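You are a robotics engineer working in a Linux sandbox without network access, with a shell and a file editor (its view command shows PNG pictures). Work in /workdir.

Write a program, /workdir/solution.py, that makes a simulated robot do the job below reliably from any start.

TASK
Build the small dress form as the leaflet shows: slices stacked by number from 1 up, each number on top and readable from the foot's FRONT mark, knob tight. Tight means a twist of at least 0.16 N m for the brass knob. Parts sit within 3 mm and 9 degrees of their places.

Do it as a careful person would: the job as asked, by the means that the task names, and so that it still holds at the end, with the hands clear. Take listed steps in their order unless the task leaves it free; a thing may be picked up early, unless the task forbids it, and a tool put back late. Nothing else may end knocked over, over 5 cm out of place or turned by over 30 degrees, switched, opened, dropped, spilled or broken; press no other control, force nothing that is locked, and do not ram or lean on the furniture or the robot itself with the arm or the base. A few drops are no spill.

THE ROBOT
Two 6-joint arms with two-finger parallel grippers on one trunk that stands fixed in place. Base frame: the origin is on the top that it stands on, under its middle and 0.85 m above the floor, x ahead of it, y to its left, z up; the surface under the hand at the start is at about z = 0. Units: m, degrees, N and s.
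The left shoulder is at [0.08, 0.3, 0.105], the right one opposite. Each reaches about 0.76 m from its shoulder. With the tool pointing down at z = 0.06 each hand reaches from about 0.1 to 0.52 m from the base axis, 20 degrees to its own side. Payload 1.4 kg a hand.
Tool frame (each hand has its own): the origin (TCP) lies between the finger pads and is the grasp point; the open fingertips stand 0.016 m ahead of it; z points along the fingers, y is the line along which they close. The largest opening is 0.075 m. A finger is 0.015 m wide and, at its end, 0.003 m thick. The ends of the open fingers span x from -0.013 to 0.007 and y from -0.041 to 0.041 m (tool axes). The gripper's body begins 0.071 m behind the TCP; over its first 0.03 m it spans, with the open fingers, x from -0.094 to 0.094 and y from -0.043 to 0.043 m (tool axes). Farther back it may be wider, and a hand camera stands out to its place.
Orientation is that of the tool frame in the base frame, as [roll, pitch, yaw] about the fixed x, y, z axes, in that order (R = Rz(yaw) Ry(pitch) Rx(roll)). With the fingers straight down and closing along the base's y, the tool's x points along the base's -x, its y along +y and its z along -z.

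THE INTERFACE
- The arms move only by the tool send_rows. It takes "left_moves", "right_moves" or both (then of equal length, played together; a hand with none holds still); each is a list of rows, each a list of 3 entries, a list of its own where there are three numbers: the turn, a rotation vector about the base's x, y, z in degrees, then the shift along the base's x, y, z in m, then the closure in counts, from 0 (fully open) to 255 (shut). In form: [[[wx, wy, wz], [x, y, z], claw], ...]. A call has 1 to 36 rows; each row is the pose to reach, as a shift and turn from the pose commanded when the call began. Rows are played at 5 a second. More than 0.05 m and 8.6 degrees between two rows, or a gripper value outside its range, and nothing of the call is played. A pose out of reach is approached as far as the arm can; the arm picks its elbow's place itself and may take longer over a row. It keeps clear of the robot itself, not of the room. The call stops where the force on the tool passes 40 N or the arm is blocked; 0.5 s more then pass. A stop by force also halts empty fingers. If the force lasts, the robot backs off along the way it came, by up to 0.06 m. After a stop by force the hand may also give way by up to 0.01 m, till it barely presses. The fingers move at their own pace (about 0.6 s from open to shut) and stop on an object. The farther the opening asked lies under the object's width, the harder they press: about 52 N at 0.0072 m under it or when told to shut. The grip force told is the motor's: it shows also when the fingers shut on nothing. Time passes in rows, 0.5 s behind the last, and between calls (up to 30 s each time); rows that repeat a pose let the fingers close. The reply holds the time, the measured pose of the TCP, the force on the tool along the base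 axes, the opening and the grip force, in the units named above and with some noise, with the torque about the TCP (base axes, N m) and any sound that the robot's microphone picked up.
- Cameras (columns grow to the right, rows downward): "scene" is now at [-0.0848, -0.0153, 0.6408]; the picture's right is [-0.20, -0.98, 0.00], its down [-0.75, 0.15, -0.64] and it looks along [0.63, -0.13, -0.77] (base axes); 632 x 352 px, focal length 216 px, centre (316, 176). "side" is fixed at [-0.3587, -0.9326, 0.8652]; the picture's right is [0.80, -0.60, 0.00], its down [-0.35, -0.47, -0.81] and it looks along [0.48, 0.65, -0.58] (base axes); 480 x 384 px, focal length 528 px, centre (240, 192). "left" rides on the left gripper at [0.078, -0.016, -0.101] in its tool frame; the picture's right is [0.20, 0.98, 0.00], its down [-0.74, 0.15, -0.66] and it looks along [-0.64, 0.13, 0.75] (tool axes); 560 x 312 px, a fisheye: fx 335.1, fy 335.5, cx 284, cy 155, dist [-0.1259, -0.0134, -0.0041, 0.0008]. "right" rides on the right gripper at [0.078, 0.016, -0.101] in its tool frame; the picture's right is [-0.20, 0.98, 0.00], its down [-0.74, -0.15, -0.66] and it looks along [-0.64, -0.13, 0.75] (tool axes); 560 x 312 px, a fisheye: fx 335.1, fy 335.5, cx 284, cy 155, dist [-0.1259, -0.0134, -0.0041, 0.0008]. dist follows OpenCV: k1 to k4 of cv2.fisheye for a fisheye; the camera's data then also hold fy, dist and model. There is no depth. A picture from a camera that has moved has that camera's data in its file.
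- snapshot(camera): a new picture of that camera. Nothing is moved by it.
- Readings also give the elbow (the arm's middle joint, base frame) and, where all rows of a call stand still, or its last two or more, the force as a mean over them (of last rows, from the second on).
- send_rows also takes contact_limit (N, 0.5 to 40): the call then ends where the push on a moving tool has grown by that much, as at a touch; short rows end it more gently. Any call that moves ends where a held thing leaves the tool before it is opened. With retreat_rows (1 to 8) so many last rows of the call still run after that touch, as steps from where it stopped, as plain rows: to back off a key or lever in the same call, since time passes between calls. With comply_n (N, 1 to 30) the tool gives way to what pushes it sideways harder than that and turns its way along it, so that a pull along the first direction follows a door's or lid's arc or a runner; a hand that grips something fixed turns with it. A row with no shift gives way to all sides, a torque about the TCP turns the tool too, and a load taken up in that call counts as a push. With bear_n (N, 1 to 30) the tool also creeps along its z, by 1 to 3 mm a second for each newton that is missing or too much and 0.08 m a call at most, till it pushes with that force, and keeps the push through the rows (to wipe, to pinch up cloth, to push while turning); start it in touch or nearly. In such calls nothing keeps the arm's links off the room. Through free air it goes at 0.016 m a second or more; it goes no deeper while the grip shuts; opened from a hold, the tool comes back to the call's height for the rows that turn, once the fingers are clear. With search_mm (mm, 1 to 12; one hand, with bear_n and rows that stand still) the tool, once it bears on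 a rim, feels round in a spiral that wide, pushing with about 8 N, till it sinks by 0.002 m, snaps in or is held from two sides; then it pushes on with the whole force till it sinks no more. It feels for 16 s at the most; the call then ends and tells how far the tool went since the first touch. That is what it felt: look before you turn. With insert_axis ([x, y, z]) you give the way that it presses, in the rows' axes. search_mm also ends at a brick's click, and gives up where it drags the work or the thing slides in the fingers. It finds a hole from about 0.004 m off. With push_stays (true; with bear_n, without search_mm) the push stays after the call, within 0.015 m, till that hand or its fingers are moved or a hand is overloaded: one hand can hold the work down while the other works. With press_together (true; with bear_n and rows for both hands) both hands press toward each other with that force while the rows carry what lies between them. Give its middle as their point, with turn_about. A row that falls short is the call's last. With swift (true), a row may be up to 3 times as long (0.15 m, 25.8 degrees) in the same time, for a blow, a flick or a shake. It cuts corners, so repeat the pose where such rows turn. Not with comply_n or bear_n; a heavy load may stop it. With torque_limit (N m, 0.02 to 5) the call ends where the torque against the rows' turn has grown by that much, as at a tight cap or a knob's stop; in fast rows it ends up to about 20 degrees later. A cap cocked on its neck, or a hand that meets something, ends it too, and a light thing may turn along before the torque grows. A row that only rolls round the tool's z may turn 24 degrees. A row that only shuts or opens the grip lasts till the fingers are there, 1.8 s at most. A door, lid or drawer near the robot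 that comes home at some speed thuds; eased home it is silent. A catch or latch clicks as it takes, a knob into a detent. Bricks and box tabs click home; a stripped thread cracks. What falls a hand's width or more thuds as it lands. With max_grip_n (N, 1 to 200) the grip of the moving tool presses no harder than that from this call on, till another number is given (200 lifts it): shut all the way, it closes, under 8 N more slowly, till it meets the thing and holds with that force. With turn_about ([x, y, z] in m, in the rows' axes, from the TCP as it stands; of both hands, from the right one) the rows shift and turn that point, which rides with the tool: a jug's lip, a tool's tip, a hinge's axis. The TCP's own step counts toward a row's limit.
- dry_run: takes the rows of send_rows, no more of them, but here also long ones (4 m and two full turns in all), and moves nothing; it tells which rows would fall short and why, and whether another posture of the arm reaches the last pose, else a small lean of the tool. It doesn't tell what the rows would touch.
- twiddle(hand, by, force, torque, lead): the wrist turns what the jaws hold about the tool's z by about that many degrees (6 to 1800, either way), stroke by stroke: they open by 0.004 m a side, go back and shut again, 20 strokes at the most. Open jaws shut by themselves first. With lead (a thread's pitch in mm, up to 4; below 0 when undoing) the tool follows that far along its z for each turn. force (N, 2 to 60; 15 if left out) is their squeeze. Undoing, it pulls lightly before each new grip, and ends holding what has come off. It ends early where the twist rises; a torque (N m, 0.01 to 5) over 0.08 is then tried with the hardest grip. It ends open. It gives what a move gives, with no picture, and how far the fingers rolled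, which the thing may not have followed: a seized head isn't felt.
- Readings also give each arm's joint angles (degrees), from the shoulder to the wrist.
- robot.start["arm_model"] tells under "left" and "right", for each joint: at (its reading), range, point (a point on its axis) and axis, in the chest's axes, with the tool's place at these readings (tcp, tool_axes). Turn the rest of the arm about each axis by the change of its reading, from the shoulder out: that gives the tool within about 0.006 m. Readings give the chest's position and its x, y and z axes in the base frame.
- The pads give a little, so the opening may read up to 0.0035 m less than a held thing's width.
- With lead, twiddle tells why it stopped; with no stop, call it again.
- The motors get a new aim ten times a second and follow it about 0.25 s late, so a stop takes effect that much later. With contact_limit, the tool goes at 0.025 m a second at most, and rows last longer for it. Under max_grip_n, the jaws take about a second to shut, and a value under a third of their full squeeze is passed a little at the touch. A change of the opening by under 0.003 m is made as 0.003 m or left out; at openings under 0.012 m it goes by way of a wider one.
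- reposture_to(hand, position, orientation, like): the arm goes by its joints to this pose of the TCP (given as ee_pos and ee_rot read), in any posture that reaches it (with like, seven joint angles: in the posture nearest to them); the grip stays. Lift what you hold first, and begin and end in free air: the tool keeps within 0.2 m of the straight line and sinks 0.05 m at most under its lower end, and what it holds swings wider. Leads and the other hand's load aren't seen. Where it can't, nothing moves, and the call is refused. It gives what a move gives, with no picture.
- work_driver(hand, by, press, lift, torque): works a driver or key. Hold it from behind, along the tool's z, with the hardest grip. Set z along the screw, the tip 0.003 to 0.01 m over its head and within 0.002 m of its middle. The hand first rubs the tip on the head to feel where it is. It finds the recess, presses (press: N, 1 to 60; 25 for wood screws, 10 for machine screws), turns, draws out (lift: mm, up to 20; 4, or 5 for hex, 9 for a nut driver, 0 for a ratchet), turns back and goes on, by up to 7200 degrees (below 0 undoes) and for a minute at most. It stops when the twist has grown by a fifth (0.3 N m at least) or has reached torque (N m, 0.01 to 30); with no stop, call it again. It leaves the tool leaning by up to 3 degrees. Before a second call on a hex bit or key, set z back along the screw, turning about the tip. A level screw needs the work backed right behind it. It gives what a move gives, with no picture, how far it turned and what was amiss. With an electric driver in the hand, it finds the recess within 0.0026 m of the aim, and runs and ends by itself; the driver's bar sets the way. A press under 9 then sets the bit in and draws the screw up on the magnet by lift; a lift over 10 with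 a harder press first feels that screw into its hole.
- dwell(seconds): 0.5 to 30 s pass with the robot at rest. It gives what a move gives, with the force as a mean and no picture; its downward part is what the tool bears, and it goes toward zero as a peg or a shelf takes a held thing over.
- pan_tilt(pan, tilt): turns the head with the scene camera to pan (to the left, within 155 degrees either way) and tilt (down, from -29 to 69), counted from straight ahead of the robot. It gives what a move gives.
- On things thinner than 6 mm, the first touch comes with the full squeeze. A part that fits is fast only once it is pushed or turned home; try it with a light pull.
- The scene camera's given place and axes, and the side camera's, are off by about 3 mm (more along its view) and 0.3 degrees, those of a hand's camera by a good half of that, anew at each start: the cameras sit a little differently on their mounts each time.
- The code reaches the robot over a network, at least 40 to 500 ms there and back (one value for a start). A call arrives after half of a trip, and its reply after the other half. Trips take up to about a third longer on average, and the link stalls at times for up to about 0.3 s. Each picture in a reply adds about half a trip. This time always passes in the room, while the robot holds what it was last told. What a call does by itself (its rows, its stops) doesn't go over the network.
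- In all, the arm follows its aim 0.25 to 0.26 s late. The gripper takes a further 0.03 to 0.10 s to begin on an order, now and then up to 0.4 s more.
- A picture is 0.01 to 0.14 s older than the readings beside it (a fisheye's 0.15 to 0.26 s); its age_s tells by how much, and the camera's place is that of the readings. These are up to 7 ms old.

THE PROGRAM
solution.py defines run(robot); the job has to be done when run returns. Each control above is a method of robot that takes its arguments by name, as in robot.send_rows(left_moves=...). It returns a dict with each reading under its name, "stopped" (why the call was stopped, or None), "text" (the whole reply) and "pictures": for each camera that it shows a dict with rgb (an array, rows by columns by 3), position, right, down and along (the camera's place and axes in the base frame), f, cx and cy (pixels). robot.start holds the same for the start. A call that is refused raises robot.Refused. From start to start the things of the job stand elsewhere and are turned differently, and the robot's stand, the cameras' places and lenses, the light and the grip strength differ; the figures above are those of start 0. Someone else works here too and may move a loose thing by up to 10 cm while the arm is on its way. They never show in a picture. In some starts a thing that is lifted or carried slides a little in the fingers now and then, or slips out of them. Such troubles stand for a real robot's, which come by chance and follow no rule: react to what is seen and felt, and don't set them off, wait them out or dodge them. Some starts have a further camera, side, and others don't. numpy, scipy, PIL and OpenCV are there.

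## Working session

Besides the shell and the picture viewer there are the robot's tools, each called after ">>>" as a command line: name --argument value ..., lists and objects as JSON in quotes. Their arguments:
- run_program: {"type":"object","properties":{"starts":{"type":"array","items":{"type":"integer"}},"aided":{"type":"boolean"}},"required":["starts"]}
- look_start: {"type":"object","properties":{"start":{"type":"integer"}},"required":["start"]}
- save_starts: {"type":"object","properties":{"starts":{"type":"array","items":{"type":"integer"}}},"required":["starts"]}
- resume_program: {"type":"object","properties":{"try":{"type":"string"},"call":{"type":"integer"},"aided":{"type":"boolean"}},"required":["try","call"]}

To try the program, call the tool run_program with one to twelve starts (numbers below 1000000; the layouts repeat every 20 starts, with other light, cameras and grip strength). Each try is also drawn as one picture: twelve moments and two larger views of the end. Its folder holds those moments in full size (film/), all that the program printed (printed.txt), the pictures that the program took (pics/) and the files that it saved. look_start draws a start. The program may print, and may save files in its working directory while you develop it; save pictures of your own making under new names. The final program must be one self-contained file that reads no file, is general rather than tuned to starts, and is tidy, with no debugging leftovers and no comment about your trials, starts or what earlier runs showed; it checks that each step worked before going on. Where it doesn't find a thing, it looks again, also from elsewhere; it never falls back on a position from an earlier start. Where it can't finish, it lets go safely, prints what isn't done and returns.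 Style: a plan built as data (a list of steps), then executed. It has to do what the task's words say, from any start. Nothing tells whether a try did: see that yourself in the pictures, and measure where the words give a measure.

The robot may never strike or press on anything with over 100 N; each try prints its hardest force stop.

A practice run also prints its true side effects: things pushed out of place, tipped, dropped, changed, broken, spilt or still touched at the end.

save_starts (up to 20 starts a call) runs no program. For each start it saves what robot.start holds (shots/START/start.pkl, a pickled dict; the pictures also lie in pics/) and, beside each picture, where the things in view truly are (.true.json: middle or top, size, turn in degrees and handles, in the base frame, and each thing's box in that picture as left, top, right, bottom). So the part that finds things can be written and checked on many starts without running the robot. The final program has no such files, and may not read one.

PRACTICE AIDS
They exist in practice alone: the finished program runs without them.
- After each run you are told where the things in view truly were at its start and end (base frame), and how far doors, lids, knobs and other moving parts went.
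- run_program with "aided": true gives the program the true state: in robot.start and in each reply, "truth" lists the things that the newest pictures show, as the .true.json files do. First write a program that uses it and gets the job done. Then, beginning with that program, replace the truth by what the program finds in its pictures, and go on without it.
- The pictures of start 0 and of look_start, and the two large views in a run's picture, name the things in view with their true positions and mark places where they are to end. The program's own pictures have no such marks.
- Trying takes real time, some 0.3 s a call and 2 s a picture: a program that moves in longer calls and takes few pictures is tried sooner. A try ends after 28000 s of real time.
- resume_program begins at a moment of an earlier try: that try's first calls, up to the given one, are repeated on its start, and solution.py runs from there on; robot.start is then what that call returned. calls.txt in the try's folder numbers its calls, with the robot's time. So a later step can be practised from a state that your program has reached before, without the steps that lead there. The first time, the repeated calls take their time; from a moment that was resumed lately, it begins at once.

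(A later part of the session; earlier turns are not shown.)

```bash
cd /workdir; cat src/60_handling.py
```

```text
# ---------------------------------------------------------------- looking for things and moving them

SIDES = {"left": ([0.13, -0.08], [0.47, 0.49]), "right": ([0.13, -0.49], [0.47, 0.06])}
PATCHES = np.array([[x, y] for x in (0.2, 0.38) for y in (-0.38, -0.13, 0.13, 0.38)])
LEANING_VIEWS = [(0.03, 30, (0, 45, 90)), (0.05, 55, (90, 45, 0)), (0.17, 55, (0, 45, 90)), (0.29, 55, (90, 45, 10))]
RISE = 0.05             # how far above its place a thing is carried to and from
LOW_LEANS = -40.0, 50.0     # between which the fingers reach down to the bench
RIGHTS_ITSELF = 25.0    # degrees of tilt from which a tall part falls onto its end
PUSH = 0.06             # how far the fingers go to push a thing
EVEN = np.r_[-0.1:0.11:0.025, 0.23:0.36:0.03]       # distances to the side that are not at a mat's edge
SPARE_PLACES = np.array([[x, y, MAT] for x in (0.24, 0.31, 0.38) for y in (0.22, 0.29, 0.36)]
                        + [[0.41, 0, 0], [0.41, 0.08, 0], [0.31, 0.09, 0]])      # on the left side


def grasp_of(thing, heading, lean, depth):
    """Tool poses in a thing's own axes, with the fingertips so deep under its top."""
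    angle = np.radians(lean)
    tips = 0.016 * np.cos(angle) + 0.007 * np.abs(np.sin(angle))
    behind = 0.008 * np.sin(angle)
    return [0, thing.bulge, 0] + (tips - depth)[..., None] * UP - behind[..., None] * ahead(heading), tool(heading, lean)


def rising(R):
    """The way up that keeps between the fingers' planes."""
    return unit(UP - R[..., 1] * R[..., 2:, 1])


class Bench(Space):
    """Knows where the things are, and moves the loose ones about."""

    def __init__(self, bot):
        super().__init__(bot)
        self.fixed, self.lost = {"foot", "block"}, {}
        self.blocked = []       # tool poses at which the fingers have not got around the next thing

    def arm_for(self, p):
        return self.bot.left if p[1] > 0 else self.bot.right

    def look_over(self, arm, low, high, count):
        self.park(self.other(arm))
        arm.grip(OPEN)
        views = []
        for q in self.vantages(arm, level_grid(low, high, 0.03, 0.02).reshape(-1, 3), count):
            self.travel(arm, q)
            views.append(arm.look())
        return views

    def remember(self, views, low, high, dropped=None):
        """Note what views show between two corners."""
        found, held = recognise(views, low, high, dropped), [arm.held.name for arm in self.bot.arms if arm.held is not None]
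        spine = None if "spine" in [*self.things, *held] else find_spine(views, low, high)
        if spine is not None:
            self.things.update(spine=spine, block=block_under(spine, views))
            self.unknown = []
        for name, thing in found.items():
            taken = any(np.linalg.norm((thing.p - other.p) * [1, 1, 2]) < 0.015 for other in self.things.values() if other.name != name)
            if not taken and name not in held and (name not in self.things or name not in self.fixed and thing.support > 0.8):
                self.things[name] = thing
        note("found", {name: round(float(thing.support), 2) for name, thing in found.items()})

    def survey(self, side):
        """Calibrate an arm on its side of the bench, with the foot's underside as the common zero, and see what is there."""
        arm, (low, high) = getattr(self.bot, side), SIDES[side]
        views = self.look_over(arm, low, high, 16)
        leaning = [self.peer(arm, np.array([0.3, 0.0, z]), -arm.side * heading, [lean])
                   for z, lean, headings in LEANING_VIEWS for heading in headings]
        calibrate(arm, views + leaning)
        views += leaning[:3]
        foot = recognise(views, [0.15, -0.15], [0.42, 0.12]).get("foot")
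        if foot is None:
            raise Trouble("the foot was not found")
        grounded = foot.moved(-foot.bottom()[2] * UP, np.eye(3))
        if np.linalg.norm(self.things.setdefault("foot", grounded).p - grounded.p) > 0.018:
            self.things["foot"] = grounded      # it has been moved since the other hand saw it
            self.relook(self.other(arm), "foot", self.other(arm).true.azimuth(foot.p))
        shift = self.things["foot"].p * [1, 1, 0] - foot.bottom()
        arm.correct(arm.errors + np.r_[np.zeros(12), shift * 1e3, 0, 0])
        for view in views:
            view.p = view.p + shift
        self.remember(views, low, high)
        note("survey", side, arm.errors, "shift", shift * 1e3, "foot", foot.p * 1e3, yaw_of(foot.R), foot.support)

    def search(self, name):
        """Look for a thing around its last place, then patch by patch."""
        if name in self.things:
            self.lost[name] = self.things.pop(name).p
        last, dropped = self.lost.get(name, PATCHES[4])[:2], name if name in self.lost else None
        for middle in [last, *sorted(PATCHES, key=lambda patch: np.linalg.norm(patch - last))]:
            low, high = np.maximum(middle - 0.13, [0.06, -0.54]), np.minimum(middle + 0.13, [0.55, 0.53])
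            views = self.look_over(self.arm_for(middle), low, high, 6)
            self.remember(views, low, high, dropped)
            if dropped in LOOSE and (name not in self.things or self.things[name].support < 0.8):
                self.inspect(LOOSE[name], views, low, high)
            if name in self.things:
                return
        raise Trouble("the %s was not found" % name)

    def inspect(self, part, views, low, high):
        """Look closely at the places where views suggest a lost part, which may lie any way up."""
        doubtful = [self.things.pop(part.name)] if part.name in self.things else []
        places = standing_out(views, low, high, MAT / 2 + part.size[1] / 2)
        guesses = [tumbled(part, views, place) for place in places[self.gaps(places * [1, 1, 0]) > 0.004]]
        likely = sorted((guess for guess in guesses if guess.support > 0.68), key=lambda guess: -guess.support)
        places = [guess.middle() for guess in doubtful + likely]
        for _ in range(3):
            if not places:
                return
            place, arm = places[0], self.arm_for(places[0])
            places = [other for other in places if np.linalg.norm(other - place) > 0.02]
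            self.park(self.other(arm))
            close = [self.peer(arm, place, arm.true.azimuth(place) + swing, [0, 20, -15]) for swing in (-60, 0, 60)]
            upright = recognise(close, place[:2] - 0.05, place[:2] + 0.05, part.name).get(part.name)
            fits = [tumbled(part, close, place + 0.007 * R[:, 0]) for R in QUARTERS] + ([judged(upright, close)] if upright else [])
            seen = max(fits, key=lambda guess: guess.support - 0.05 * guess.fallen())
            note("inspect", part.name, place * 1e3, ["%.2f tilt %.0f" % (g.support, g.tilt()) for g in fits], thing=seen)
            if seen.support > (0.75 if seen.fallen() else 0.65):
                self.things[part.name] = seen
                return

    def relook(self, arm, name, heading):
        """Look at a loose thing from just above it; if it has gone, find it again and give False."""
        thing = self.things[name]
        self.park(self.other(arm))
        arm.grip(OPEN)
        views = [self.peer(arm, thing.p, heading, [0, 20, -15])]
        spread = [0.01, 0.01, 0.002, 0, 0, 0.2] if thing.tilt() < 4 else [0.004, 0.004, 0.002, 0.05, 0.05, 0.1]
        seen = max((fit(thing, views, spread, reaches) for reaches in ((12, 8, 5, 3, 2, 2), (5, 3, 2, 2))),
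                   key=lambda guess: guess.support)
        note("relook", name, "%.2f" % seen.support, seen.p * 1e3, "%.1f" % yaw_of(seen.R), "by", (seen.p - thing.p) * 1e3, thing=seen)
        if seen.support < 0.56:
            self.search(name)
            return False
        upright = readable(seen, views)
        seen.face_down = upright.face_down = bool(seen.mark) and lettering(upright, views) < BLANK
        self.things[name] = seen if seen.face_down else upright
        return self.things[name].R[:, 0] @ thing.R[:, 0] > 0

    def take(self, arm, thing, grasp):
        """Pick a thing up with the tool at a pose given in the thing's axes."""
        p, R = thing.p + thing.R @ grasp[0], thing.R @ grasp[1]
        arm.grip(thing.gape())
        self.reach(arm, p + RISE * rising(R), R)
        arm.way_out = p + RISE * rising(R), R
        arm.move(p, R, step=0.008, settle=True)
        note("at", thing.name, (arm.pose()[0] - p) * 1e3)
        if arm.gap() > 0.004:
            self.blocked.append((p, R))
            raise Trouble("the fingers did not get around the %s" % thing.name)
        self.grip(arm, thing)
        self.back_off(arm)

    def grip(self, arm, thing):
        """Shut the fingers on a thing, which they centre and square up."""
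        if abs(arm.grip(0, rows=4) + 0.001 - thing.size[1]) > 0.004:
            raise Trouble("the fingers missed the %s" % thing.name)
        held = arm.hold(thing)
        note("grip", thing.name, arm.width(), held.p * 1e3)
        square = turn(np.cross(held.R[:, 2], unit(held.R[:, 2] * [1, 0, 1])))
        arm.held = held.moved(held.middle() * [1, 0, 1] - square @ held.middle(), square)
        arm.origin, arm.load, self.blocked = self.things.pop(thing.name), thing.weight, []

    def back_off(self, arm):
        way_out, arm.way_out = arm.way_out, None
        arm.move(*way_out, step=0.012)

    def gauge(self, arm):
        """See how far a thing has slid up or down in the fingers."""
        thing = arm.carried()
        seen = locate(thing, arm.look(), [0.0003, 0.0003, 0.002, 0.003, 0.003, 0.003], [0], range(-9, 5))
        note("gauge", seen.name, "%.2f" % seen.support, (seen.p - thing.p) * 1e3, thing=seen)
        if seen.support > 0.62:
            arm.hold(thing.moved((seen.p - thing.p) * UP, np.eye(3)))

    def release(self, arm):
        """Open the fingers and give what they held, placed on the bench."""
        thing = arm.carried()
        arm.held, arm.load = None, 0.0
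        arm.follow([arm.joints()])
        arm.grip(thing.gape())
        return thing

    def put(self, arm, goal):
        """Set what a hand holds down so that it lies like goal."""
        self.reach(arm, *arm.holding(goal.p + RISE * UP, goal.R))
        arm.way_out = arm.holding(goal.p + RISE * UP, goal.R)
        arm.move(*arm.holding(goal.p + 0.005 * UP, goal.R), step=0.01, settle=True)
        levels = np.arange(-0.004, -goal.bottom()[2] - 0.009, -0.004)
        level = arm.lower(lambda level: arm.holding(goal.p + level * UP, goal.R), levels, 0.003)
        thing = self.release(arm)
        note("put", goal.name, (thing.p - goal.p) * 1e3)
        self.things[goal.name] = goal.at(np.r_[thing.p[:2], goal.p[2] + level * (level < -0.005)], goal.R)
        self.back_off(arm)

    def shed(self, arm, lean):
        """Let go of what a hand holds at a lean, as low as it can over a free place. A thing that
        is left lying points its top at the arm, from where it is best stood up."""
        hand, low = arm.hand_balls(OPEN), LOW_LEANS[0] <= lean <= LOW_LEANS[1]
        height = MAT + 0.006 - np.min(hand[:, :3] @ tool(0.0, lean)[2] - hand[:, 3])
        x, y, heading = combinations(np.arange(0.18, 0.42, 0.03), EVEN * arm.side, np.arange(0, 360, 15))
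        p, R = np.c_[x, y, 0 * x + height], tool(heading, lean + 0 * x)
        landing = (p + R @ arm.held.middle()) * [1, 1, 0]
        room = np.minimum(self.gaps(landing + MAT * UP) - arm.held.size[0] / 2, 0.04)
        options = np.flatnonzero(room > min(room.max() - 0.01, 0.015))
        gaps = np.min([self.room_at(arm, p[options] + rise * UP, R[options], width=OPEN, floor=-1)[1] for rise in (0, RISE)], 0)
        outward = (R @ arm.held.R[:, 2] * ahead(arm.true.azimuth(p))).sum(1)
        merits = np.minimum(gaps, 0.02) + (0.3 * room - 0.01 * outward)[options] + 0.002 * self.chance.random(len(options))
        p, R, landing = (values[options[np.argmax(merits)]] for values in (p, R, landing))
        note("shed", p * 1e3, "heading %.0f lean %.0f" % (wrap(heading_of(R)), lean), merits.max(), gaps.max())
        self.reach(arm, p + RISE * UP, R)
        arm.way_out = arm.pose()
        arm.move(p, R, step=0.01, settle=True)
        if low:
            arm.lower(lambda level: (p + level * UP, R), np.arange(-0.006, -0.024, -0.004), 0.003)
        self.lost[self.release(arm).name] = landing
        self.back_off(arm)

    def room_over(self, arm, thing, p, R, floor):
        """The least gaps around a hand that comes down to tool poses for a thing, and above a floor."""
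        return np.min([self.room_at(arm, p + rise * rising(R), R, floor=z, width=thing.gape(), but=[thing.name])[1]
                       for rise, z in [(0, -1), (RISE / 2, -1), (RISE, -1), (0, floor - 0.008)]], 0)

    def grasps(self, arm, thing):
        """The roomiest grasps of a thing, best first: their merits, and their tool poses in its axes before and
        after the fingers shut. These differ where level fingers right a tall thing that leans."""
        leaning = thing.tilt() > 8
        headings, leans, depths, righting = combinations(*thing.ways_to_grasp(), range(1 + (leaning and thing.tall() and not thing.fallen())))
        depths = np.where(righting, depths.max(), depths)
        at, axes = grasp_of(thing, headings, leans, depths)
        roll = turn(-(righting * (ahead(headings + 90) @ thing.R[2]))[:, None] * ahead(headings))
        middle = np.array([0, thing.bulge, -thing.size[2] / 2])
        picks, turns = middle + np.einsum("nij,nj->ni", roll, at - middle), roll @ axes
        p, R = thing.p + picks @ thing.R.T, thing.R @ turns
        merits = np.minimum(self.room_over(arm, thing, p, R, 0.002 if leaning else thing.bottom()[2]), 0.008)
        upright = thing.upright_at(leans)
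        merits -= 4e-5 * (np.abs(upright) - np.abs(upright).min()) + 2e-4 * np.minimum(np.abs(upright - np.clip(upright, *LOW_LEANS)), 35)
        merits -= 0.001 * righting + 0.3 * (depths.max() - depths) + 0.002 * np.abs(R[:, 2, 1])
        for where, turned in self.blocked:
            merits -= 0.006 * (np.linalg.norm(p - where, axis=1) + 0.03 * np.linalg.norm(R - turned, axis=(1, 2)) < 0.01)
        best = np.argsort(-merits)[:24]
        return merits[best], (picks[best], turns[best]), (at[best], axes[best])

    def transfer(self, arm, thing, p, yaw):
        """The roomiest way for an arm to set a thing upright at p, turned as near to yaw as may be: its merit,
        the grasp and the thing as it would then lie."""
        merits, (picks, turns), (at, axes) = self.grasps(arm, thing)
        options = []
        for miss in np.arange(0, 360, 15.0):
            R, off = yawed(yaw + miss), abs(wrap(miss, thing.period()))
            putting = self.room_over(arm, thing, p + at @ R.T, R @ axes, p[2] - thing.size[2])
            total = merits + np.minimum(putting - 0.005, 0) - 0.006 * (off > 0) - 4e-5 * off
            options.append((total.max(), (picks[np.argmax(total)], turns[np.argmax(total)]), thing.at(p, R)))
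        return max(options, key=lambda option: option[0])

    def stand_up(self, name):
        """Take a fallen part and set it on its end; if the hand cannot tilt it so far, lay it down at a handier place."""
        thing = self.things[name]
        arm = self.arm_for(thing.p)
        self.park(self.other(arm))
        merits, (picks, turns), _ = self.grasps(arm, thing)
        lean = lean_of(turns[0][2])
        note("stand up", name, "merit %.1f lean %.0f" % (merits[0] * 1e3, lean), thing.middle() * 1e3, thing.R[:, 2])
        if not thing.tall() or merits[0] < -0.015 or len(self.blocked) > 1:
            return self.nudge(name)
        if self.relook(arm, name, heading_of(thing.R @ turns[0])):
            self.take(arm, self.things[name], (picks[0], turns[0]))
            upright = thing.upright_at(lean)
            stands = abs(upright - np.clip(upright, *LOW_LEANS)) < RIGHTS_ITSELF
            self.shed(arm, np.clip(upright if stands else lean - 90 * np.sign(lean), *LOW_LEANS))

    def nudge(self, name):
        """Push a thing that cannot be taken toward free room: not uphill if it leans, and end on if it has fallen."""
        thing = self.things[name]
        arm = self.arm_for(thing.p)
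        self.park(self.other(arm))
        arm.grip(0.012)
        way, heading, lean = combinations(np.arange(0, 360, 20), np.arange(0, 360, 30), [0, 25, 42, -20])
        push, R = ahead(way), tool(heading, lean)
        own = push @ thing.R
        extent = np.linalg.norm(own[:, :2] * thing.size[:2], axis=1) / 2 + np.abs(own[:, 2]) * thing.size[2] / 2
        start = thing.middle() - (extent[:, None] + 0.015) * push - 0.016 * R[..., 2] + (0.007 * np.abs(R[:, 2:, 0]) - 0.002) * UP
        gaps = np.min([self.room_at(arm, p, R, but=[name], floor=-1)[1]
                       for p in (start + RISE * UP, start, start + PUSH / 2 * push, start + PUSH * push)], 0)
        room = self.gaps(thing.middle() * [1, 1, 0] + (PUSH - 0.01) * push + MAT * UP, [name]) - extent
        allowed = (np.abs(own[:, 2]) > 0.7 if thing.fallen() else own[:, 2] > -0.1) & ((R[..., 2] * push).sum(1) > -0.1)
        best = np.argmax(np.minimum(gaps, 0.006) + 0.3 * np.minimum(room, 0.03) + 0.002 * self.chance.random(len(way)) + allowed)
        note("nudge", name, arm.name, way[best], heading[best], lean[best], "gap %.1f room %.1f along %.2f" % (gaps[best] * 1e3, room[best] * 1e3, own[best, 2]))
        self.lost[name], self.blocked = self.things[name].p, []
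        if gaps[best] < -0.012:
            del self.things[name]
            raise Trouble("no way to get at the %s" % name)
        self.reach(arm, start[best] + RISE * UP, R[best])
        for p, step in ((start[best], 0.008), (start[best] + PUSH * push[best], 0.004)):
            arm.way_out = p + RISE * UP, R[best]
            arm.move(p, R[best], step)
        self.back_off(arm)
        self.search(name)

    def spare_places(self, thing):
        """Free places for a thing's top on its side of the bench, the nearest first."""
        places = SPARE_PLACES * [1, self.arm_for(thing.p).side, 1]
        free = self.gaps(places * [1, 1, 0], [thing.name]) - thing.size[0] / 2
        return sorted(places[free >= min(0.01, free.max())] + thing.size[2] * UP, key=lambda place: np.linalg.norm(place - thing.p))

    def pulls_out(self, arm, name):
        """If a part is hemmed in or leans steeply, take it by its wall and set it down at a free place; gives whether it was."""
        thing = self.things[name]
        self.park(self.other(arm))
        plain = self.grasps(arm, thing)[0][0]
        if not thing.round():
            plain -= 0.015 * (len(self.blocked) + (thing.tilt() > 20))
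        if plain > (0.0025 if thing.round() else -0.006) or not thing.walls():
            return False
        options = [self.transfer(arm, wall, self.spare_places(thing)[0], yaw_of(wall.R)) for wall in thing.walls()]
        side = np.argmax([merit for merit, _, _ in options])
        merit, grasp, goal = options[side]
        note("pull out", name, "plain %.1f" % (plain * 1e3), [float(round(o[0] * 1e3, 1)) for o in options], wrap(heading_of(thing.walls()[side].R @ grasp[1])))
        if merit < max(plain + 0.003, -0.012):
            return False
        if self.relook(arm, name, heading_of(thing.walls()[side].R @ grasp[1])):
            self.take(arm, self.things[name].walls()[side], grasp)
            self.put(arm, goal)
            self.search(name)
        return True

    def carry(self, name, p, yaw):
        """Move a thing to p with whichever arm suits, turning it toward yaw; from an awkward place, to a better one first."""
        thing, near = self.things[name], self.arm_for(self.things[name].p)
        if len(self.blocked) > 2:
            return self.nudge(name)
        if self.pulls_out(near, name):
            return
        options = []
        for arm, place, cost in [(near, p, 0), (self.other(near), p, 0), *[(near, place, 0.008) for place in self.spare_places(thing)[:4]]]:
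            self.park(self.other(arm))
            merit, grasp, goal = self.transfer(arm, thing, place, yaw)
            options.append((merit - cost, arm, grasp, goal))
            if merit > -0.012:
                break
        merit, arm, grasp, goal = max(options, key=lambda option: option[0])
        if merit < -0.03 or merit < -0.012 and self.blocked:
            return self.nudge(name)
        heading = heading_of(thing.R @ grasp[1])
        note("carry", name, arm.name, "merit %.1f" % (merit * 1e3), "heading %.0f" % wrap(heading), "lean %.0f" % -np.degrees(np.arcsin((self.things[name].R @ grasp[1])[2, 0])), "roll %.0f" % np.degrees(np.arcsin((self.things[name].R @ grasp[1])[2, 1])), "to yaw %.0f" % yaw_of(goal.R))
        if self.relook(arm, name, heading):
            self.take(arm, self.things[name], grasp)
            self.put(arm, goal)
```

```bash
cd /workdir; cat src/70_building.py
```

```text
# ---------------------------------------------------------------- building the dress form

SOCKET = 0.028          # depth of the foot's socket
PLAY_ON_STUD = 0.0035   # of a part's hole
LEAN = 57.0             # of a hand that threads: its body then passes beside the spine
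KNOB_GRASP = np.array(52.0), 0.017      # lean and depth
STROKE = 80.0           # degrees that the wrist can turn the knob in one go
MOST_TURNS = 11         # after which the knob cannot have caught the thread
SEATED = 0.1            # N m by which the twist grows when the knob meets the cap
TIGHT = 0.22            # N m to which it is then tightened
DRAG = 0.13             # N m of the joints' friction that show in the reading
PRESS = 9.0             # N with which the foot is held down meanwhile
TIPS = np.array([0.005, 0.0, 0.016])    # where the fingers touch it, in tool axes
DIPS = np.array([[-1.5, -1.5, 0], [-3, -3, -1], [0, 0, -1], [1, -3, 0], [-3, 1, 0], [2, 2, 0]])     # mm, tried in turn
STAGES = np.array([[x, y, 0] for x in (0.15, 0.165, 0.41) for y in (0.03, 0.06, 0.0, 0.09, -0.04)])


class Builder(Bench):
    """The steps of the job. The right hand does all the work on the spine.

    A part taken from above cannot pass down the tall spine. So each is first laid on the knob, which
    serves as a stand until its own turn comes, and is then taken again with a leaning hand.
    """

    def __init__(self, bot):
        super().__init__(bot)
        self.hand, self.stacked = bot.right, []
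        self.offsets = [np.zeros(3)]        # from where the right hand holds parts to where the left camera sees them

    def heading(self):
        """The way along the foot in which the hand points when it works on the spine."""
        return 60 + wrap(yaw_of(self.things["foot"].R) - 60, 180)

    def grasp_heading(self, part):
        """The way in a part's own axes in which the hand points when it threads it; round parts leave it the roomier side."""
        return self.heading() - yaw_of(self.things["foot"].R) - 15 * part.round()

    def draw_spine(self):
        """Take the spine out of its block."""
        arm = self.hand
        if "spine" not in self.things:
            self.search("spine")
        self.relook(arm, "foot", self.heading() - 45)
        spine = self.things["spine"]
        azimuth = arm.true.azimuth(spine.p)
        heading = azimuth + wrap(yaw_of(self.things["block"].R) - azimuth, 90)
        p, R = spine.bottom() + 0.102 * UP - 0.008 * ahead(heading), tool(heading, 62.0)
        self.reach(arm, p - 0.07 * ahead(heading), R)
        seen = locate(spine, arm.look(), [0.002, 0.002, 0, 0.003, 0.003, 0], ups=[0])
        note("sight", "%.2f" % seen.support, (seen.p - spine.p) * 1e3, thing=seen)
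        if seen.support < 0.5:
            self.lost["spine"] = self.things.pop("spine").p
            raise Trouble("the spine has gone from its place")
        self.things["spine"] = spine.at(seen.p, yawed(heading))
        arm.way_out, p = arm.pose(), p + seen.p - spine.p
        arm.move(p, R, step=0.012, settle=True)
        self.grip(arm, self.things["spine"])
        arm.held.bare = spine.size[2]
        for rise, step in ((0.018, 0.004), (0.036, 0.005), (0.11, 0.01)):
            arm.move(p + rise * UP, R, step)
            note("   drawn", (arm.pose()[0] - p - rise * UP) * 1e3, self.bot.reading["right_force"])
            if rise < 0.04 and (p - arm.pose()[0])[2] + rise > 0.01:
                arm.move(p, R, step)
                self.lost["spine"] = self.release(arm).p
                raise Trouble("the spine jams in its block")
        arm.way_out = None

    def watch_end(self):
        """Let the left camera tell how the held spine stands over the socket; gives whether that was no news."""
        foot, spine = self.things["foot"], self.hand.carried()
        views = [self.peer(self.bot.left, foot.p + 0.02 * UP, heading, [20, 35, 5]) for heading in (-45, -125)]
        pairs = [(locate(foot, view, [0.003, 0.003, 0.003, 0, 0, 0.02]),
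                  locate(spine, view, [0.004, 0.004, 0.003, 0.04, 0.04, 0.02], ups=range(-42, 16, 3))) for view in views]
        if max(hole.support for hole, _ in pairs) < 0.6:
            self.lost["foot"] = self.things.pop("foot").p
            raise Trouble("the foot has gone from its place")
        end, top = (foot.p + triangulated(views, foot.p, [seen.bottom() + up * seen.R[:, 2] - hole.p for hole, seen in pairs])
                    for up in (0, 0.08))
        axes = turn(np.cross(spine.R[:, 2], unit(top - end))) @ spine.R
        self.hand.hold(spine.at(end + spine.size[2] * axes[:, 2], axes))
        note("watch", ["%.2f %.2f" % (a.support, b.support) for a, b in pairs], "end", (end - spine.bottom()) * 1e3, "turn", np.degrees(rotvec(axes @ spine.R.T)), thing=self.hand.carried())
        return np.linalg.norm(end - spine.bottom()) < 0.005 and min(seen.support for _, seen in pairs) > 0.6

    def sees_planted(self, spine):
        """Whether the top of the held spine is as low as it is when the spine stands on the socket's floor."""
        view = self.peer(self.bot.left, spine.p, -30, [55, 62])
        self.park(self.bot.left)
        seen = locate(spine.topmost(), view, [0.003, 0.003, 0.003, 0.02, 0.02, 0.03], ups=range(-6, 34, 3))
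        note("planted", "%.2f" % seen.support, (seen.p - spine.p) * 1e3, thing=seen)
        return seen.support > 0.6 and seen.p[2] - spine.p[2] < SOCKET / 2

    def plant(self):
        """Tilt the spine so that a corner dips into the foot's socket, slide that to the socket's corner and right it."""
        arm = self.hand
        if "spine" in self.fixed:
            return
        if "foot" not in self.things:
            self.search("foot")
        if arm.held is None:
            self.draw_spine()
        socket, axes = self.things["foot"].p, yawed(self.heading())
        planted = SPINE.at(socket + (SPINE.size[2] - SOCKET) * UP, axes)

        def pose(bottom, tilt=0.0):
            R = axes @ turn(np.radians(tilt) * np.array([-1, 1, 0]))
            return arm.holding(socket + axes @ bottom / 1e3 + arm.held.size[2] * R[:, 2], R)

        def depth():
            return socket[2] - arm.carried().bottom()[2]

        self.park(self.bot.left)
        self.reach(arm, *pose([0, 0, 60]))
        for offset in DIPS:
            for height in (50, 15, 15, 15, 15):
                arm.way_out = pose([0, 0, 60])
                arm.move(*pose([0, 0, height]), step=0.01, settle=True)
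                if self.watch_end() and height < 50:
                    break
            else:
                raise Trouble("the spine's end was not seen over the socket")
            self.park(self.bot.left)
            end, push = arm.held.bottom(), axes @ [0.5, 0.5, -0.5]
            arm.move(*pose(offset + [-2.5, -2.5, 7], 8), step=0.01, settle=True)
            arm.bear(arm.line(*pose(offset + [-2.5, -2.5, -3], 8), 0.001))
            note("   dip", (arm.carried().bottom() - socket) @ axes * 1e3)
            arm.bear(arm.line(*pose(offset + [4, 4, -4], 8), 0.0005), push, end, linger=0)
            note("   slid", (arm.carried().bottom() - socket) @ axes * 1e3)
            arm.bear(arm.line(*pose(offset + [2, 2, -10]), 0.002), push, end)
            note("insert", offset, (arm.carried().bottom() - socket) @ axes * 1e3)
            if depth() > 0.005:
                arm.bear(arm.line(*pose(offset + [1, 1, -SOCKET * 1e3]), 0.001), -0.5 * UP, end)
                note("   depth %.1f" % (depth() * 1e3))
                if depth() > 0.02 and self.sees_planted(planted):
                    break
            arm.bear(arm.line(*pose(offset + [0, 0, 15]), 0.002))
        else:
            raise Trouble("the spine did not go into the socket")
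        self.release(arm)
        self.things["spine"] = planted
        self.fixed.add("spine")
        self.withdraw()

    def behind(self, p, R):
        """A pose of the open hand clear of the spine, behind one that is around it and easier on the wrist."""
        return p - 0.075 * unit(R[:, 2] * [1, 1, 0]) + 0.01 * UP, yawed(-8.0) @ R

    def withdraw(self):
        self.hand.way_out = self.behind(*self.hand.pose())
        self.back_off(self.hand)

    def find_all(self):
        for part in STACK + [KNOB]:
            if part.name not in self.things:
                self.search(part.name)

    def room_to_take(self, name, p, headings):
        """The gaps around a leaning hand that takes a part off the knob, if that stands at p."""
        R = tool(headings, LEAN + 0 * headings)
        return self.room_at(self.hand, p + 0.036 * UP, R, width=OPEN, but=["knob", name], floor=-1)[1]

    def stage(self, name):
        """The freest place and heading for taking a part off the knob, the present place if that will do."""
        place, swing = combinations(np.arange(len(STAGES)), [15, -10, 40])
        p = STAGES[place.astype(int)]
        heading = self.hand.true.azimuth(p) + swing
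        self.park(self.bot.left)
        free = np.minimum(self.room_to_take(name, p, heading), self.gaps(p + 0.01 * UP, but=["knob", name]) - 0.05)
        best = np.argmax(np.minimum(free, 0.012) + 0.008 * (np.linalg.norm((p - self.things["knob"].p)[:, :2], axis=1) < 0.012))
        return p[best], heading[best]

    def lay_out(self, name):
        """Get a part onto the knob (the knob: onto the bench), turned so that the leaning hand can take it."""
        for _ in range(12):
            if not {name, "knob"} <= set(self.things):
                self.find_all()
            place, heading = self.stage(name)
            part, knob = self.things[name], self.things["knob"]
            yaw = heading - self.grasp_heading(part)
            off = wrap(yaw_of(part.R) - yaw, part.period())
            handy = abs(off) < 12 or abs(off) < 35 and self.room_to_take(name, place[None], np.array([heading + off]))[0] > 0.008
            on_knob = part is knob or np.linalg.norm(part.bottom() - knob.p) < 0.012
            if part.fallen():
                self.stand_up(name)
            elif part.tilt() > 8 and not on_knob and np.linalg.norm(part.p - knob.p) < part.size[0] / 2 + 0.016:
                self.carry(name, self.spare_places(part)[0], yaw_of(part.R))        # it leans on the knob and hides it
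            elif knob.fallen():
                self.stand_up("knob")
            elif np.linalg.norm(knob.bottom() - place) > 0.012 and (part is knob or not on_knob):
                self.carry("knob", place + knob.size[2] * UP, 0.0)
            elif not on_knob:
                arm = self.arm_for(part.p)
                if self.relook(arm, "knob", arm.true.azimuth(knob.p)):
                    self.carry(name, self.things["knob"].p + part.size[2] * UP, yaw)
            elif not handy:
                self.carry(name, knob.p + part.size[2] * UP, yaw)
            elif self.relook(self.hand, name, heading + off):
                part = self.things[name]
                part.R = part.R @ yawed(wrap(yaw_of(part.R) - yaw, part.period()) - yaw_of(part.R) + yaw)
                return
        raise Trouble("the %s could not be laid out" % name)

    def fetch(self, name):
        """Take a part with a leaning hand, its number on top."""
        for _ in range(4):
            self.lay_out(name)
            part = self.things[name]
            grasp = KNOB_GRASP if name == "knob" else (np.array(LEAN), min(part.size[2] + 0.001, 0.015))
            self.take(self.hand, part, grasp_of(part, self.grasp_heading(part), *grasp))
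            if not part.face_down:
                return
            self.shed(self.hand, LEAN - 120)      # tipped well past upright, it falls on over
        raise Trouble("the %s lies on its face" % name)

    def on_spine(self, level, swing=0.0, aside=(0, 0, 0)):
        """The hand's pose that has the held part's underside at a level above the spine's shoulder."""
        foot, top = self.things["foot"], self.things["spine"].p
        axis = unit(top - foot.p + SOCKET * UP)
        R = turn(np.cross(UP, axis)) @ yawed(swing) @ foot.R
        return self.hand.holding(top + (level + self.hand.held.size[2]) * axis + foot.R @ aside, R)

    def watch_top(self):
        """Let both hands' cameras tell where the spine's top is under the held part; gives how far off it is."""
        spine, part = self.things["spine"], self.hand.carried()
        views = [self.hand.look(), self.peer(self.bot.left, spine.p + 0.012 * UP, -30, [55, 62])]
        self.hand.mask(views[1])
        seen = locate(part.moved(np.median(self.offsets, 0), np.eye(3)), views[1],
                      [0.001, 0.001, 0.002, 0.01, 0.01, 0.01], (-2, 0, 2), (-2, 0, 2))
        self.offsets.append(seen.p - part.p)
        tops = [locate(spine, view, [0.002, 0.002, 0.002, 0.01, 0.01, 0.03]) for view in views]
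        if max(top.support for top in tops) < 0.45:
            raise Trouble("the spine is not where it should stand")
        for view in views:
            view.p[2] = spine.p[2]
        miss = triangulated(views, spine.p, np.array([tops[0].p - part.bottom(), tops[1].p - seen.bottom()]) * [1, 1, 0])
        spine.p = np.r_[(part.bottom() + miss)[:2], spine.p[2]]
        note("miss", miss * 1e3, "top", (spine.p - self.things["foot"].p)[:2] * 1e3, "%.2f %.2f %.2f" % (seen.support, tops[0].support, tops[1].support), (seen.p - part.p) * 1e3, thing=part)
        note("spine", thing=spine)
        return np.linalg.norm(miss)

    def thread(self, name, level):
        """Take a part and bring it over the stud, down to a level."""
        arm, foot, spine = self.hand, self.things["foot"], self.things["spine"]
        self.fetch(name)
        spine.p = np.r_[foot.p[:2], spine.p[2]]
        over = self.on_spine(STUD + arm.held.size[1] / 2 + 0.006 - arm.held.size[2] / 2)
        self.reach(arm, *over)
        self.gauge(arm)
        arm.way_out = over
        for guess in (0, 0, 0.003, -0.003):
            for _ in range(3):
                arm.move(*self.on_spine(STUD + 0.007), step=0.01, settle=True)
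                if self.watch_top() < 0.0022:
                    break
            spine.p = spine.p + guess * foot.R[:, 0]
            reached = arm.lower(self.on_spine, np.arange(0.006, level - 0.008, -0.006), 0.005)
            if level < reached < 0.006:
                for aside in (PLAY_ON_STUD, -PLAY_ON_STUD, 0):
                    arm.bear(arm.line(*self.on_spine(0.006, aside=[aside, aside, 0]), 0.001))
                reached = arm.lower(self.on_spine, [-0.005, level - 0.006], 0.005)
            for swing in (4.0, -4.0):
                if level < reached < 0.006:
                    note("   swing", swing)
                    arm.bear(arm.line(*self.on_spine(level - 0.003, swing), 0.002))
                    reached = arm.lower(self.on_spine, [level - 0.006], 0.005)
            if reached < level:
                return
            arm.bear(arm.line(*self.on_spine(STUD + 0.007), 0.003))
        raise Trouble("the %s did not go onto the spine" % name)

    def seated(self):
        """The next part as it lies when it is stacked."""
        part, foot = STACK[len(self.stacked)], self.things["foot"]
        return part.at(foot.p + sum(other.size[2] for other in self.stacked + [part]) * UP, foot.R)

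    def sees_seated(self, part):
        """Whether a part that left the fingers has slid down the spine."""
        self.park(self.bot.left)
        view = self.peer(self.hand, part.p, self.heading() - 20, [45, 35, 57])
        seen = locate(part, view, [0.002, 0.002, 0.002, 0.01, 0.01, 0.03])
        note("seated?", part.name, "%.2f" % seen.support, (seen.p - part.p) * 1e3, thing=seen)
        return seen.support > 0.72

    def stack(self, name):
        """Thread a part onto the spine and slide it down onto the one before."""
        if name in self.fixed:
            return
        arm, spine, part = self.hand, self.things["spine"], self.seated()
        seat = part.bottom()[2] - spine.p[2]
        if name in self.things or not self.sees_seated(part):
            self.thread(name, -0.005)
            levels = np.linspace(-0.012, seat - 0.01, int(-seat / 0.045) + 2)[1:]
            reached = arm.lower(self.on_spine, levels, 0.012)
            note("   seat %.1f" % ((reached - seat) * 1e3))
            if reached > seat + 0.005 or arm.width() < part.size[1] - 0.006:
                raise Trouble("the %s stuck on the spine" % name)
            self.release(arm)
            arm.way_out = self.behind(*arm.pose())
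        self.things[name] = part
        self.stacked.append(part)
        self.fixed.add(name)
        spine.bare = min(-seat - part.size[2], 0.2)
        spine.parts = [part.moved(-spine.R.T @ np.r_[part.p[:2], spine.p[2]], spine.R.T) for part in self.stacked]
        if arm.way_out is not None:
            self.back_off(arm)

    def set_knob(self):
        """Set the knob on the stud."""
        if "knob" in self.fixed:
            return
        self.thread("knob", 0.0105)
        self.release(self.hand)
        self.things["knob"] = KNOB.at(self.stacked[-1].p + (KNOB.size[2] + 0.004) * UP, np.eye(3))
        self.fixed.add("knob")
        self.withdraw()

    def at_knob(self, swing=0.0):
        """The hand's pose around the knob on the stud."""
        knob = self.things["knob"]
        p, R = grasp_of(knob, np.array(self.heading() + swing), *KNOB_GRASP)
        return knob.p + p, R

    def swing(self):
        return wrap(yaw_of(self.hand.pose()[1] @ self.at_knob()[1].T))

    def swing_to(self, last, step, **options):
        """Swing the hand about the knob, step degrees a row."""
        first = self.swing()
        swings = np.linspace(first, last, int(abs(last - first) / step) + 2)[1:]
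        aims = np.array([self.hand.true.solve(*self.at_knob(swing)) for swing in swings])
        if self.hand.room(aims).min() < 0:
            raise Trouble("the right hand cannot reach")
        self.hand.follow(aims, **options)

    def resists(self, last, step, torque):
        """Turn the knob; gives whether its twist grew by a torque before the hand got to a swing."""
        if abs(self.hand.grip(0, rows=4) - KNOB.size[1]) > 0.004:
            raise Trouble("the fingers missed the knob")
        try:
            self.swing_to(last, step, torque_limit=torque)
            resisted = self.bot.reading["right_moment"][2] > torque + DRAG
        except Trouble:
            resisted = "torque" in str(self.bot.reading["stopped"])
            if not resisted:
                raise
        note("   turned to %.1f" % self.swing(), resisted, self.bot.reading["right_moment"], self.bot.reading["right_force"])
        self.hand.grip(KNOB.gape())
        return resisted

    def steady(self):
        """Hold the foot down with the left fingertips, so that it cannot turn along with the knob."""
        arm, foot = self.bot.left, self.things["foot"]
        self.park(self.hand)
        arm.grip(0.012)
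        p, R = grasp_of(foot, *combinations(self.heading() + np.arange(150, 211, 10), [50]), foot.boss)
        p = p + foot.p + 0.41 * foot.size[0] * ahead(self.heading())
        gaps = np.min([self.room_at(arm, p + rise * UP, R, but=["foot"], floor=-1)[1] for rise in (0, 0.015)], 0)
        p, R = p[np.argmax(gaps)], R[np.argmax(gaps)]
        note("steady", gaps * 1e3)
        way_out = p + 0.015 * UP - 0.03 * R[:, 2], R
        self.reach(arm, *way_out)
        arm.way_out = way_out
        arm.move(p + 0.006 * UP, R, step=0.01)
        arm.bear(arm.line(p, R, 0.002), -0.3 * PRESS * UP, TIPS)
        self.press()
        note("   pressed", (arm.pose()[0] - p) * 1e3, self.bot.reading["left_force"])
        if abs(arm.pose()[0][2] - p[2]) > 0.007:
            raise Trouble("the fingers missed the foot")

    def press(self):
        self.bot.left.bear([self.bot.left.aim], -PRESS * UP, TIPS, linger=0)

    def screw(self):
        """Turn the knob on, stroke by stroke, until it meets the cap; then tighten it slowly."""
        arm, misses = self.hand, 0
        swings = [swing for swing in np.arange(-STROKE, 1, 5) if arm.room(arm.true.solve(*self.at_knob(swing))) > 1]
        first, middle, last = max(swings), np.mean(swings), min(swings)
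        note("strokes", first, last)
        self.steady()
        arm.grip(KNOB.gape())
        self.reach(arm, *self.behind(*self.at_knob(middle)))
        arm.way_out = self.behind(*self.at_knob(middle))
        arm.move(*self.at_knob(middle), step=0.012)
        for _ in range(int(MOST_TURNS * 360 / (first - last))):
            self.swing_to(first, 8.0)
            if self.resists(last, 3.5, SEATED):
                self.press()
                self.swing_to(middle + 15, 8.0, settle=True)
                if self.resists(middle, 0.5, TIGHT):
                    return
                misses += 1
                if misses > 3:
                    break
        raise Trouble("the knob did not get tight")

    def recover(self):
        """Get both hands out of where they are, lay down the part they hold, and park them."""
        for arm in self.bot.arms:
            if arm.held is not None and arm.width() < arm.held.size[1] - 0.006:
                self.lost[arm.held.name] = arm.pose()[0]
                arm.held, arm.load = None, 0.0
            if arm.held is None:
                arm.grip(arm.width() + 0.016)
            if arm.way_out is not None:
                self.back_off(arm)
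        for arm in sorted(self.bot.arms, key=lambda arm: arm.held is not None):
            if arm.held is not None and arm.held.name != "spine":
                self.put(arm, arm.origin)
            if arm.held is None:
                self.park(arm)

    def give_up(self):
        """Lay down whatever is still in a hand, the spine on its side."""
        for arm in self.bot.arms:
            if arm.held is not None:
                self.shed(arm, lean_of(arm.held.R[:, 2]) - 90 * (arm.held.name == "spine"))
        self.recover()
```

```bash
cd /workdir; cat src/80_plan.py; cat dev/build.sh; cat dev/lib.py; cat dev/w3.py; cat dev/e29.py; cat dev/harness.py
```

```text
# ---------------------------------------------------------------- the plan

PLAN = [("survey", "right"), ("survey", "left"), ("plant",), ("find_all",), *[("stack", part.name) for part in STACK],
        ("set_knob",), ("screw",), ("recover",)]
ATTEMPTS = 8


def works(builder, step):
    """Try a step once; gives whether it worked, and prints why if it did not."""
    try:
        getattr(builder, step[0])(*step[1:])
    except (Trouble, ValueError, builder.bot.robot.Refused) as trouble:
        print("%s: %s" % (" ".join(step), trouble))
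        return False
    return True


def achieves(builder, step):
    """Try a step until it works, getting both hands free between the attempts."""
    for _ in range(ATTEMPTS):
        if works(builder, step):
            return True
        if not any(works(builder, ("recover",)) for _ in range(ATTEMPTS)):
            break
    return False


def run(robot):
    builder = Builder(Bot(robot))
    for done, step in enumerate(PLAN):
        if not achieves(builder, step):
            works(builder, ("give_up",))
            print("Not done:", ", ".join(map(" ".join, PLAN[done:])))
            return
    print("The dress form is built and its knob is tight.")
#!/bin/sh
# build.sh [run call]
cd /workdir
{ cat src/*.py dev/harness.py; if [ -n "$1" ]; then echo "RESUME = ('$1', $2)"; else echo "RESUME = None"; fi; cat dev/${3:-e17}.py; } > solution.py
python -m pyflakes solution.py 2>/dev/null; python -c "import ast;ast.parse(open('solution.py').read())"
# loads the program's sources for offline work
import pickle, glob, sys, json, os
import numpy as np
np.set_printoptions(precision=2, suppress=True, linewidth=220)
for _f in sorted(glob.glob('/workdir/%s/*.py' % os.environ.get('SRC', 'src'))):
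    exec(compile(open(_f).read(), _f, 'exec'), globals())
class FakeRobot:
    def __init__(s, start): s.start = start
def fakebot(n):
    return Bot(FakeRobot(pickle.load(open('/workdir/shots/%d/start.pkl' % n, 'rb'))))
def plot(x, y, xl, yl, size=(560, 260), hl=(), title='', colour=(0, 0, 200), im=None):
    if im is None: im = np.full((size[1], size[0], 3), 255, np.uint8)
    u = lambda a: ((np.asarray(a, float) - xl[0]) / (xl[1] - xl[0]) * size[0]).astype(int)
    v = lambda a: ((yl[1] - np.asarray(a, float)) / (yl[1] - yl[0]) * size[1]).astype(int)
    for z in hl: cv2.line(im, (0, int(v(z))), (size[0], int(v(z))), (255, 0, 0), 1)
    for a, b in zip(u(x), v(y)): cv2.circle(im, (int(a), int(b)), 1, colour, -1)
    cv2.putText(im, title, (4, 14), 0, .45, (0, 0, 0)); cv2.rectangle(im, (0, 0), (size[0] - 1, size[1] - 1), (0, 0, 0))
    return im
def save(im, name='tmp/m0.png'): cv2.imwrite(name, np.ascontiguousarray(im[..., ::-1]))
def grid(ims, cols):
    ims = list(ims); h = max(i.shape[0] for i in ims); w = max(i.shape[1] for i in ims)
    ims = [np.pad(i if i.ndim == 3 else np.dstack([i] * 3), ((0, h - i.shape[0]), (0, w - i.shape[1]), (0, 0))) for i in ims]
    ims += [ims[0] * 0] * (-len(ims) % cols)
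    return np.vstack([np.hstack(ims[i:i + cols]) for i in range(0, len(ims), cols)])
from PIL import Image
def load(run, errors=None, raw=False):
    """bot, list of views (with .name, .call, .truth) of a run made with the harness"""
    L = pickle.load(open(run + '/log.pkl', 'rb')); b = Bot(FakeRobot(L[0][1]))
    fs = sorted([f for f in glob.glob(run + '/pics/*.png') if not os.path.basename(f).startswith('000') and 'scene' not in f], key=lambda f: int(os.path.basename(f).split('_')[0]))
    fs = [f for f in fs if 'side' not in f]; fs = fs[len(fs) - sum(e[0] == 'view' for e in L):]
    V = []; tr = L[0][1].get('truth')
    for e in L[1:]:
        if e[0] == 'call': tr = e[3].get('truth', tr)
        if e[0] == 'view':
            f = fs[len(V)]; assert e[2] in f
            a = getattr(b, e[2]); a.correct((e[3]['errors'] if len(e[3]['errors']) > 12 and not raw else ERROR_MEAN) if errors is None else errors[e[2]])
            v = View(dict(L[0][1]['pictures'][e[2]], rgb=np.array(Image.open(f).convert('RGB'))))
            a.placed(v, e[3]['links'], e[3]['width']); v.name, v.call, v.truth, v.width, v.file = e[2], e[1], tr, e[3]['width'], f
            V.append(v)
    return b, V
def draw(v, things=(), scale=2, mask=True):
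    im = cv2.resize(v.rgb, None, fx=scale, fy=scale, interpolation=cv2.INTER_CUBIC)
    if mask:
        cs = cv2.findContours(cv2.resize(v.free, None, fx=scale, fy=scale, interpolation=0), cv2.RETR_LIST, 1)[0]; cv2.drawContours(im, cs, -1, (255, 255, 0), 1)
    for t in things:
        P, _, s = t.outline(v.p); s = s & v.sees(P)
        for u in (v.project(P[s]) + .5) * scale - .5: cv2.circle(im, tuple((u * 8).round().astype(int).tolist()), 8, (0, 255, 0), -1, cv2.LINE_AA, 3)
    return im[::-1, ::-1] if v.dist is not None else im
def note(*a,**k): print(*a)
class _U(pickle.Unpickler):
    def persistent_load(self, n): return globals()[n]
def state(run, call):
    bot, extra, _, _ = _U(open('/workdir/runs/%s/state%04d.pkl' % (run, call), 'rb')).load()
    return bot, extra[0]
PARTS={t.name:t for t in STACK+[KNOB,FOOT,SPINE]}
def fits(run):
    out=[]
    for e in pickle.load(open(run+'/log.pkl','rb')):
        if e[0]=='fit':
            d=e[3]; t=PARTS[d['name']].at(d['p'],d['R']); t.call,t.tag,t.held=e[1],e[2],d['held']
            if d['name']=='spine': t.bare=d['bare']; t.parts=[PARTS[n].at(p,R) for n,p,R in d['parts']]
            out.append(t)
    return out
def crop(v,things,point,half=(90,70),scale=3,text=''):
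    im=np.ascontiguousarray(draw(v,things,scale,False)); u=(np.array(v.rgb.shape[1::-1])-1-v.project(point[None])[0])*scale
    im=cv2.getRectSubPix(im,(half[0]*2*scale,half[1]*2*scale),tuple(u.tolist())); cv2.putText(im,text,(4,14),0,.5,(255,0,0)); return im
# full pictures with fits: run call...
from lib import *
run=sys.argv[1]; b,V=load('runs/'+run); F=fits('runs/'+run); ims=[]
for c in map(int,sys.argv[2:]):
    v=[v for v in V if v.call<=c][-1]; im=np.ascontiguousarray(draw(v,[t for t in F if t.call==c],1,False)); cv2.putText(im,'%s #%d'%(v.name,v.call),(4,14),0,.5,(255,0,0)); ims.append(im)
save(grid(ims,3))


_works, _run = works, run
def works(builder, step):
    b = builder.bot; i = PLAN.index(step) if step in PLAN else -1
    print('STEP', i, step, b.reading['time'], '#%d' % COUNT[0], 'cpu %.0f' % time.process_time())
    ok = _works(builder, step)
    if not ok: print('TROUBLE #%d' % COUNT[0], step)
    if not ok or step[0] in ('plant', 'set_knob', 'screw') or step[-1] == 'cap' or step == ('recover',): b.call('snapshot', camera='scene')
    checkpoint(b, (builder, i + ok))
    return ok
run = guarded(_run)


# ---- development harness (not part of the final program)
import pickle, time, traceback, os
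np.set_printoptions(precision=2, suppress=True, linewidth=220)
_out = open('out.txt', 'w'); LOG = []; TRUTH = {}; COUNT = [0]
_print = print
def print(*a):
    _out.write(' '.join(str(x) for x in a) + '\n'); _out.flush()
_call = Bot.call
def _logged(self, control, **kw):
    r = _call(self, control, **kw); COUNT[0] += 1
    if 'truth' in r: TRUTH['now'] = r['truth']
    if r.get('stopped'): print('   !! stop', COUNT[0], r['stopped'])
    for k in r:
        if k not in TRUTH['keys'] and k not in ('taken', 'truth', 'stops so far') and 'joints allow' not in k and 'mean force' not in k: print('   !! note', COUNT[0], k, ':', str(r[k])[:200])
    LOG.append(('call', COUNT[0], control, {k: v for k, v in r.items() if k not in ('pictures', 'text')}))
    if control == 'snapshot' and kw['camera'] in ('scene', 'side'):
        LOG.append(('fixed', COUNT[0], kw['camera'], {k: v for k, v in r['pictures'][kw['camera']].items() if k != 'rgb'}))
    return r
Bot.call = _logged
_look = Arm.look
def _looked(self, *a, **k):
    v = _look(self, *a, **k)
    LOG.append(('view', COUNT[0], self.name, dict(links=v.joints, width=self.width(), errors=self.errors.copy())))
    return v
Arm.look = _looked
def state(arm, tag=''):
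    r = arm.bot.reading; p, R = arm.pose(); pa, Ra = arm.true.forward(arm.aim)
    print(tag, '#%d' % COUNT[0], 't', r['time'], arm.name, 'at', p * 1e3, 'err', (p - pa) * 1e3, np.degrees(rotvec(R @ Ra.T)), 'F', r[arm.name + '_force'], r[arm.name + '_moment'], 'w', r[arm.name + '_gripper_width'], r[arm.name + '_grasp_force'])
def truth(i, tag='', quiet=False):
    t = TRUTH['now'][i]
    if not quiet: print('   truth', tag, t['name'], t['centre'], t['yaw'], t['tilt'])
    return np.array(t['centre']), t['yaw']
class _P(pickle.Pickler):
    def persistent_id(self, o):
        if isinstance(o, type) and globals().get(o.__name__) is o and o.__module__ == __name__: return o.__name__
class _U(pickle.Unpickler):
    def persistent_load(self, n): return globals()[n]
_follow = Arm.follow
def _followed(self, aims, settle=False, **k):
    _follow(self, aims, settle, **k)
    if settle: LOG.append(('settle', COUNT[0], self.name, dict(aim=self.aim, command=self.command, motors=self.motors(), joints=self.joints(), load=self.load)))
Arm.follow = _followed
def checkpoint(bot, extra=None):
    robot, bot.robot = bot.robot, None
    with open('state%04d.pkl' % COUNT[0], 'wb') as f: _P(f).dump((bot, extra, COUNT[0], LOG[0]))
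    bot.robot = robot
    print('== checkpoint', COUNT[0])
def restore(robot, run, call):
    bot, extra, COUNT[0], LOG[0] = _U(open('/workdir/runs/%s/state%04d.pkl' % (run, call), 'rb')).load()
    TRUTH['keys'] = set(LOG[0][1])
    bot.robot = robot
    return bot, extra
def guarded(f):
    def run(robot):
        TRUTH['now'] = robot.start.get('truth'); TRUTH['keys'] = set(robot.start)
        LOG.append(('start', {k: v for k, v in robot.start.items()}))
        try: f(robot)
        except Exception: print(traceback.format_exc())
        finally: pickle.dump(LOG, open('log.pkl', 'wb'))
    return run
CAL = {13: ([0,-0.22,0.31,3.5,-0.72,-4.53,-0.96,1.18,0.02,0.12,-0.21,0.01,17.8,-1.46,-6.51,0.1,-1.09], [0.01,0.5,-0.36,0.38,0.87,-0.13,-1.05,-0.33,-1.19,-0.04,-0.19,0.01,2.06,2.73,-2.28,0.1,-1.1]),
       10: ([0.01,0.37,-0.65,-1.56,1.43,0.68,1.78,-1.34,-3.52,0.11,-0.22,0.04,-7.27,-3.44,-2.74,0.1,-1.1], [0.01,0.36,-0.17,0.19,2.02,0.81,0.35,2.07,-4.16,0.04,-0.19,-0.07,1.99,5.3,-2.24,0.1,-1.1])}
def calibrated(robot):
    b = Bot(robot); n = 13 if robot.start['truth'][0]['yaw'] == -84 else 10
    for a, e in zip((b.left, b.right), CAL[n]): a.correct(np.array(e, float))
    return b
NAMES = ['foot', 'spine', 'column', 'hem'] + ['slice %d' % i for i in range(1, 13)]
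def note(*a, thing=None, held=None):
    print('#%d' % COUNT[0], *a)
    t = thing if thing is not None else held
    if t is not None: LOG.append(('fit', COUNT[0], a[0], dict(name=t.name, p=t.p, R=t.R, held=held is not None, bare=getattr(t, 'bare', 0), parts=[(x.name, x.p, x.R) for x in getattr(t, 'parts', ())])))
```

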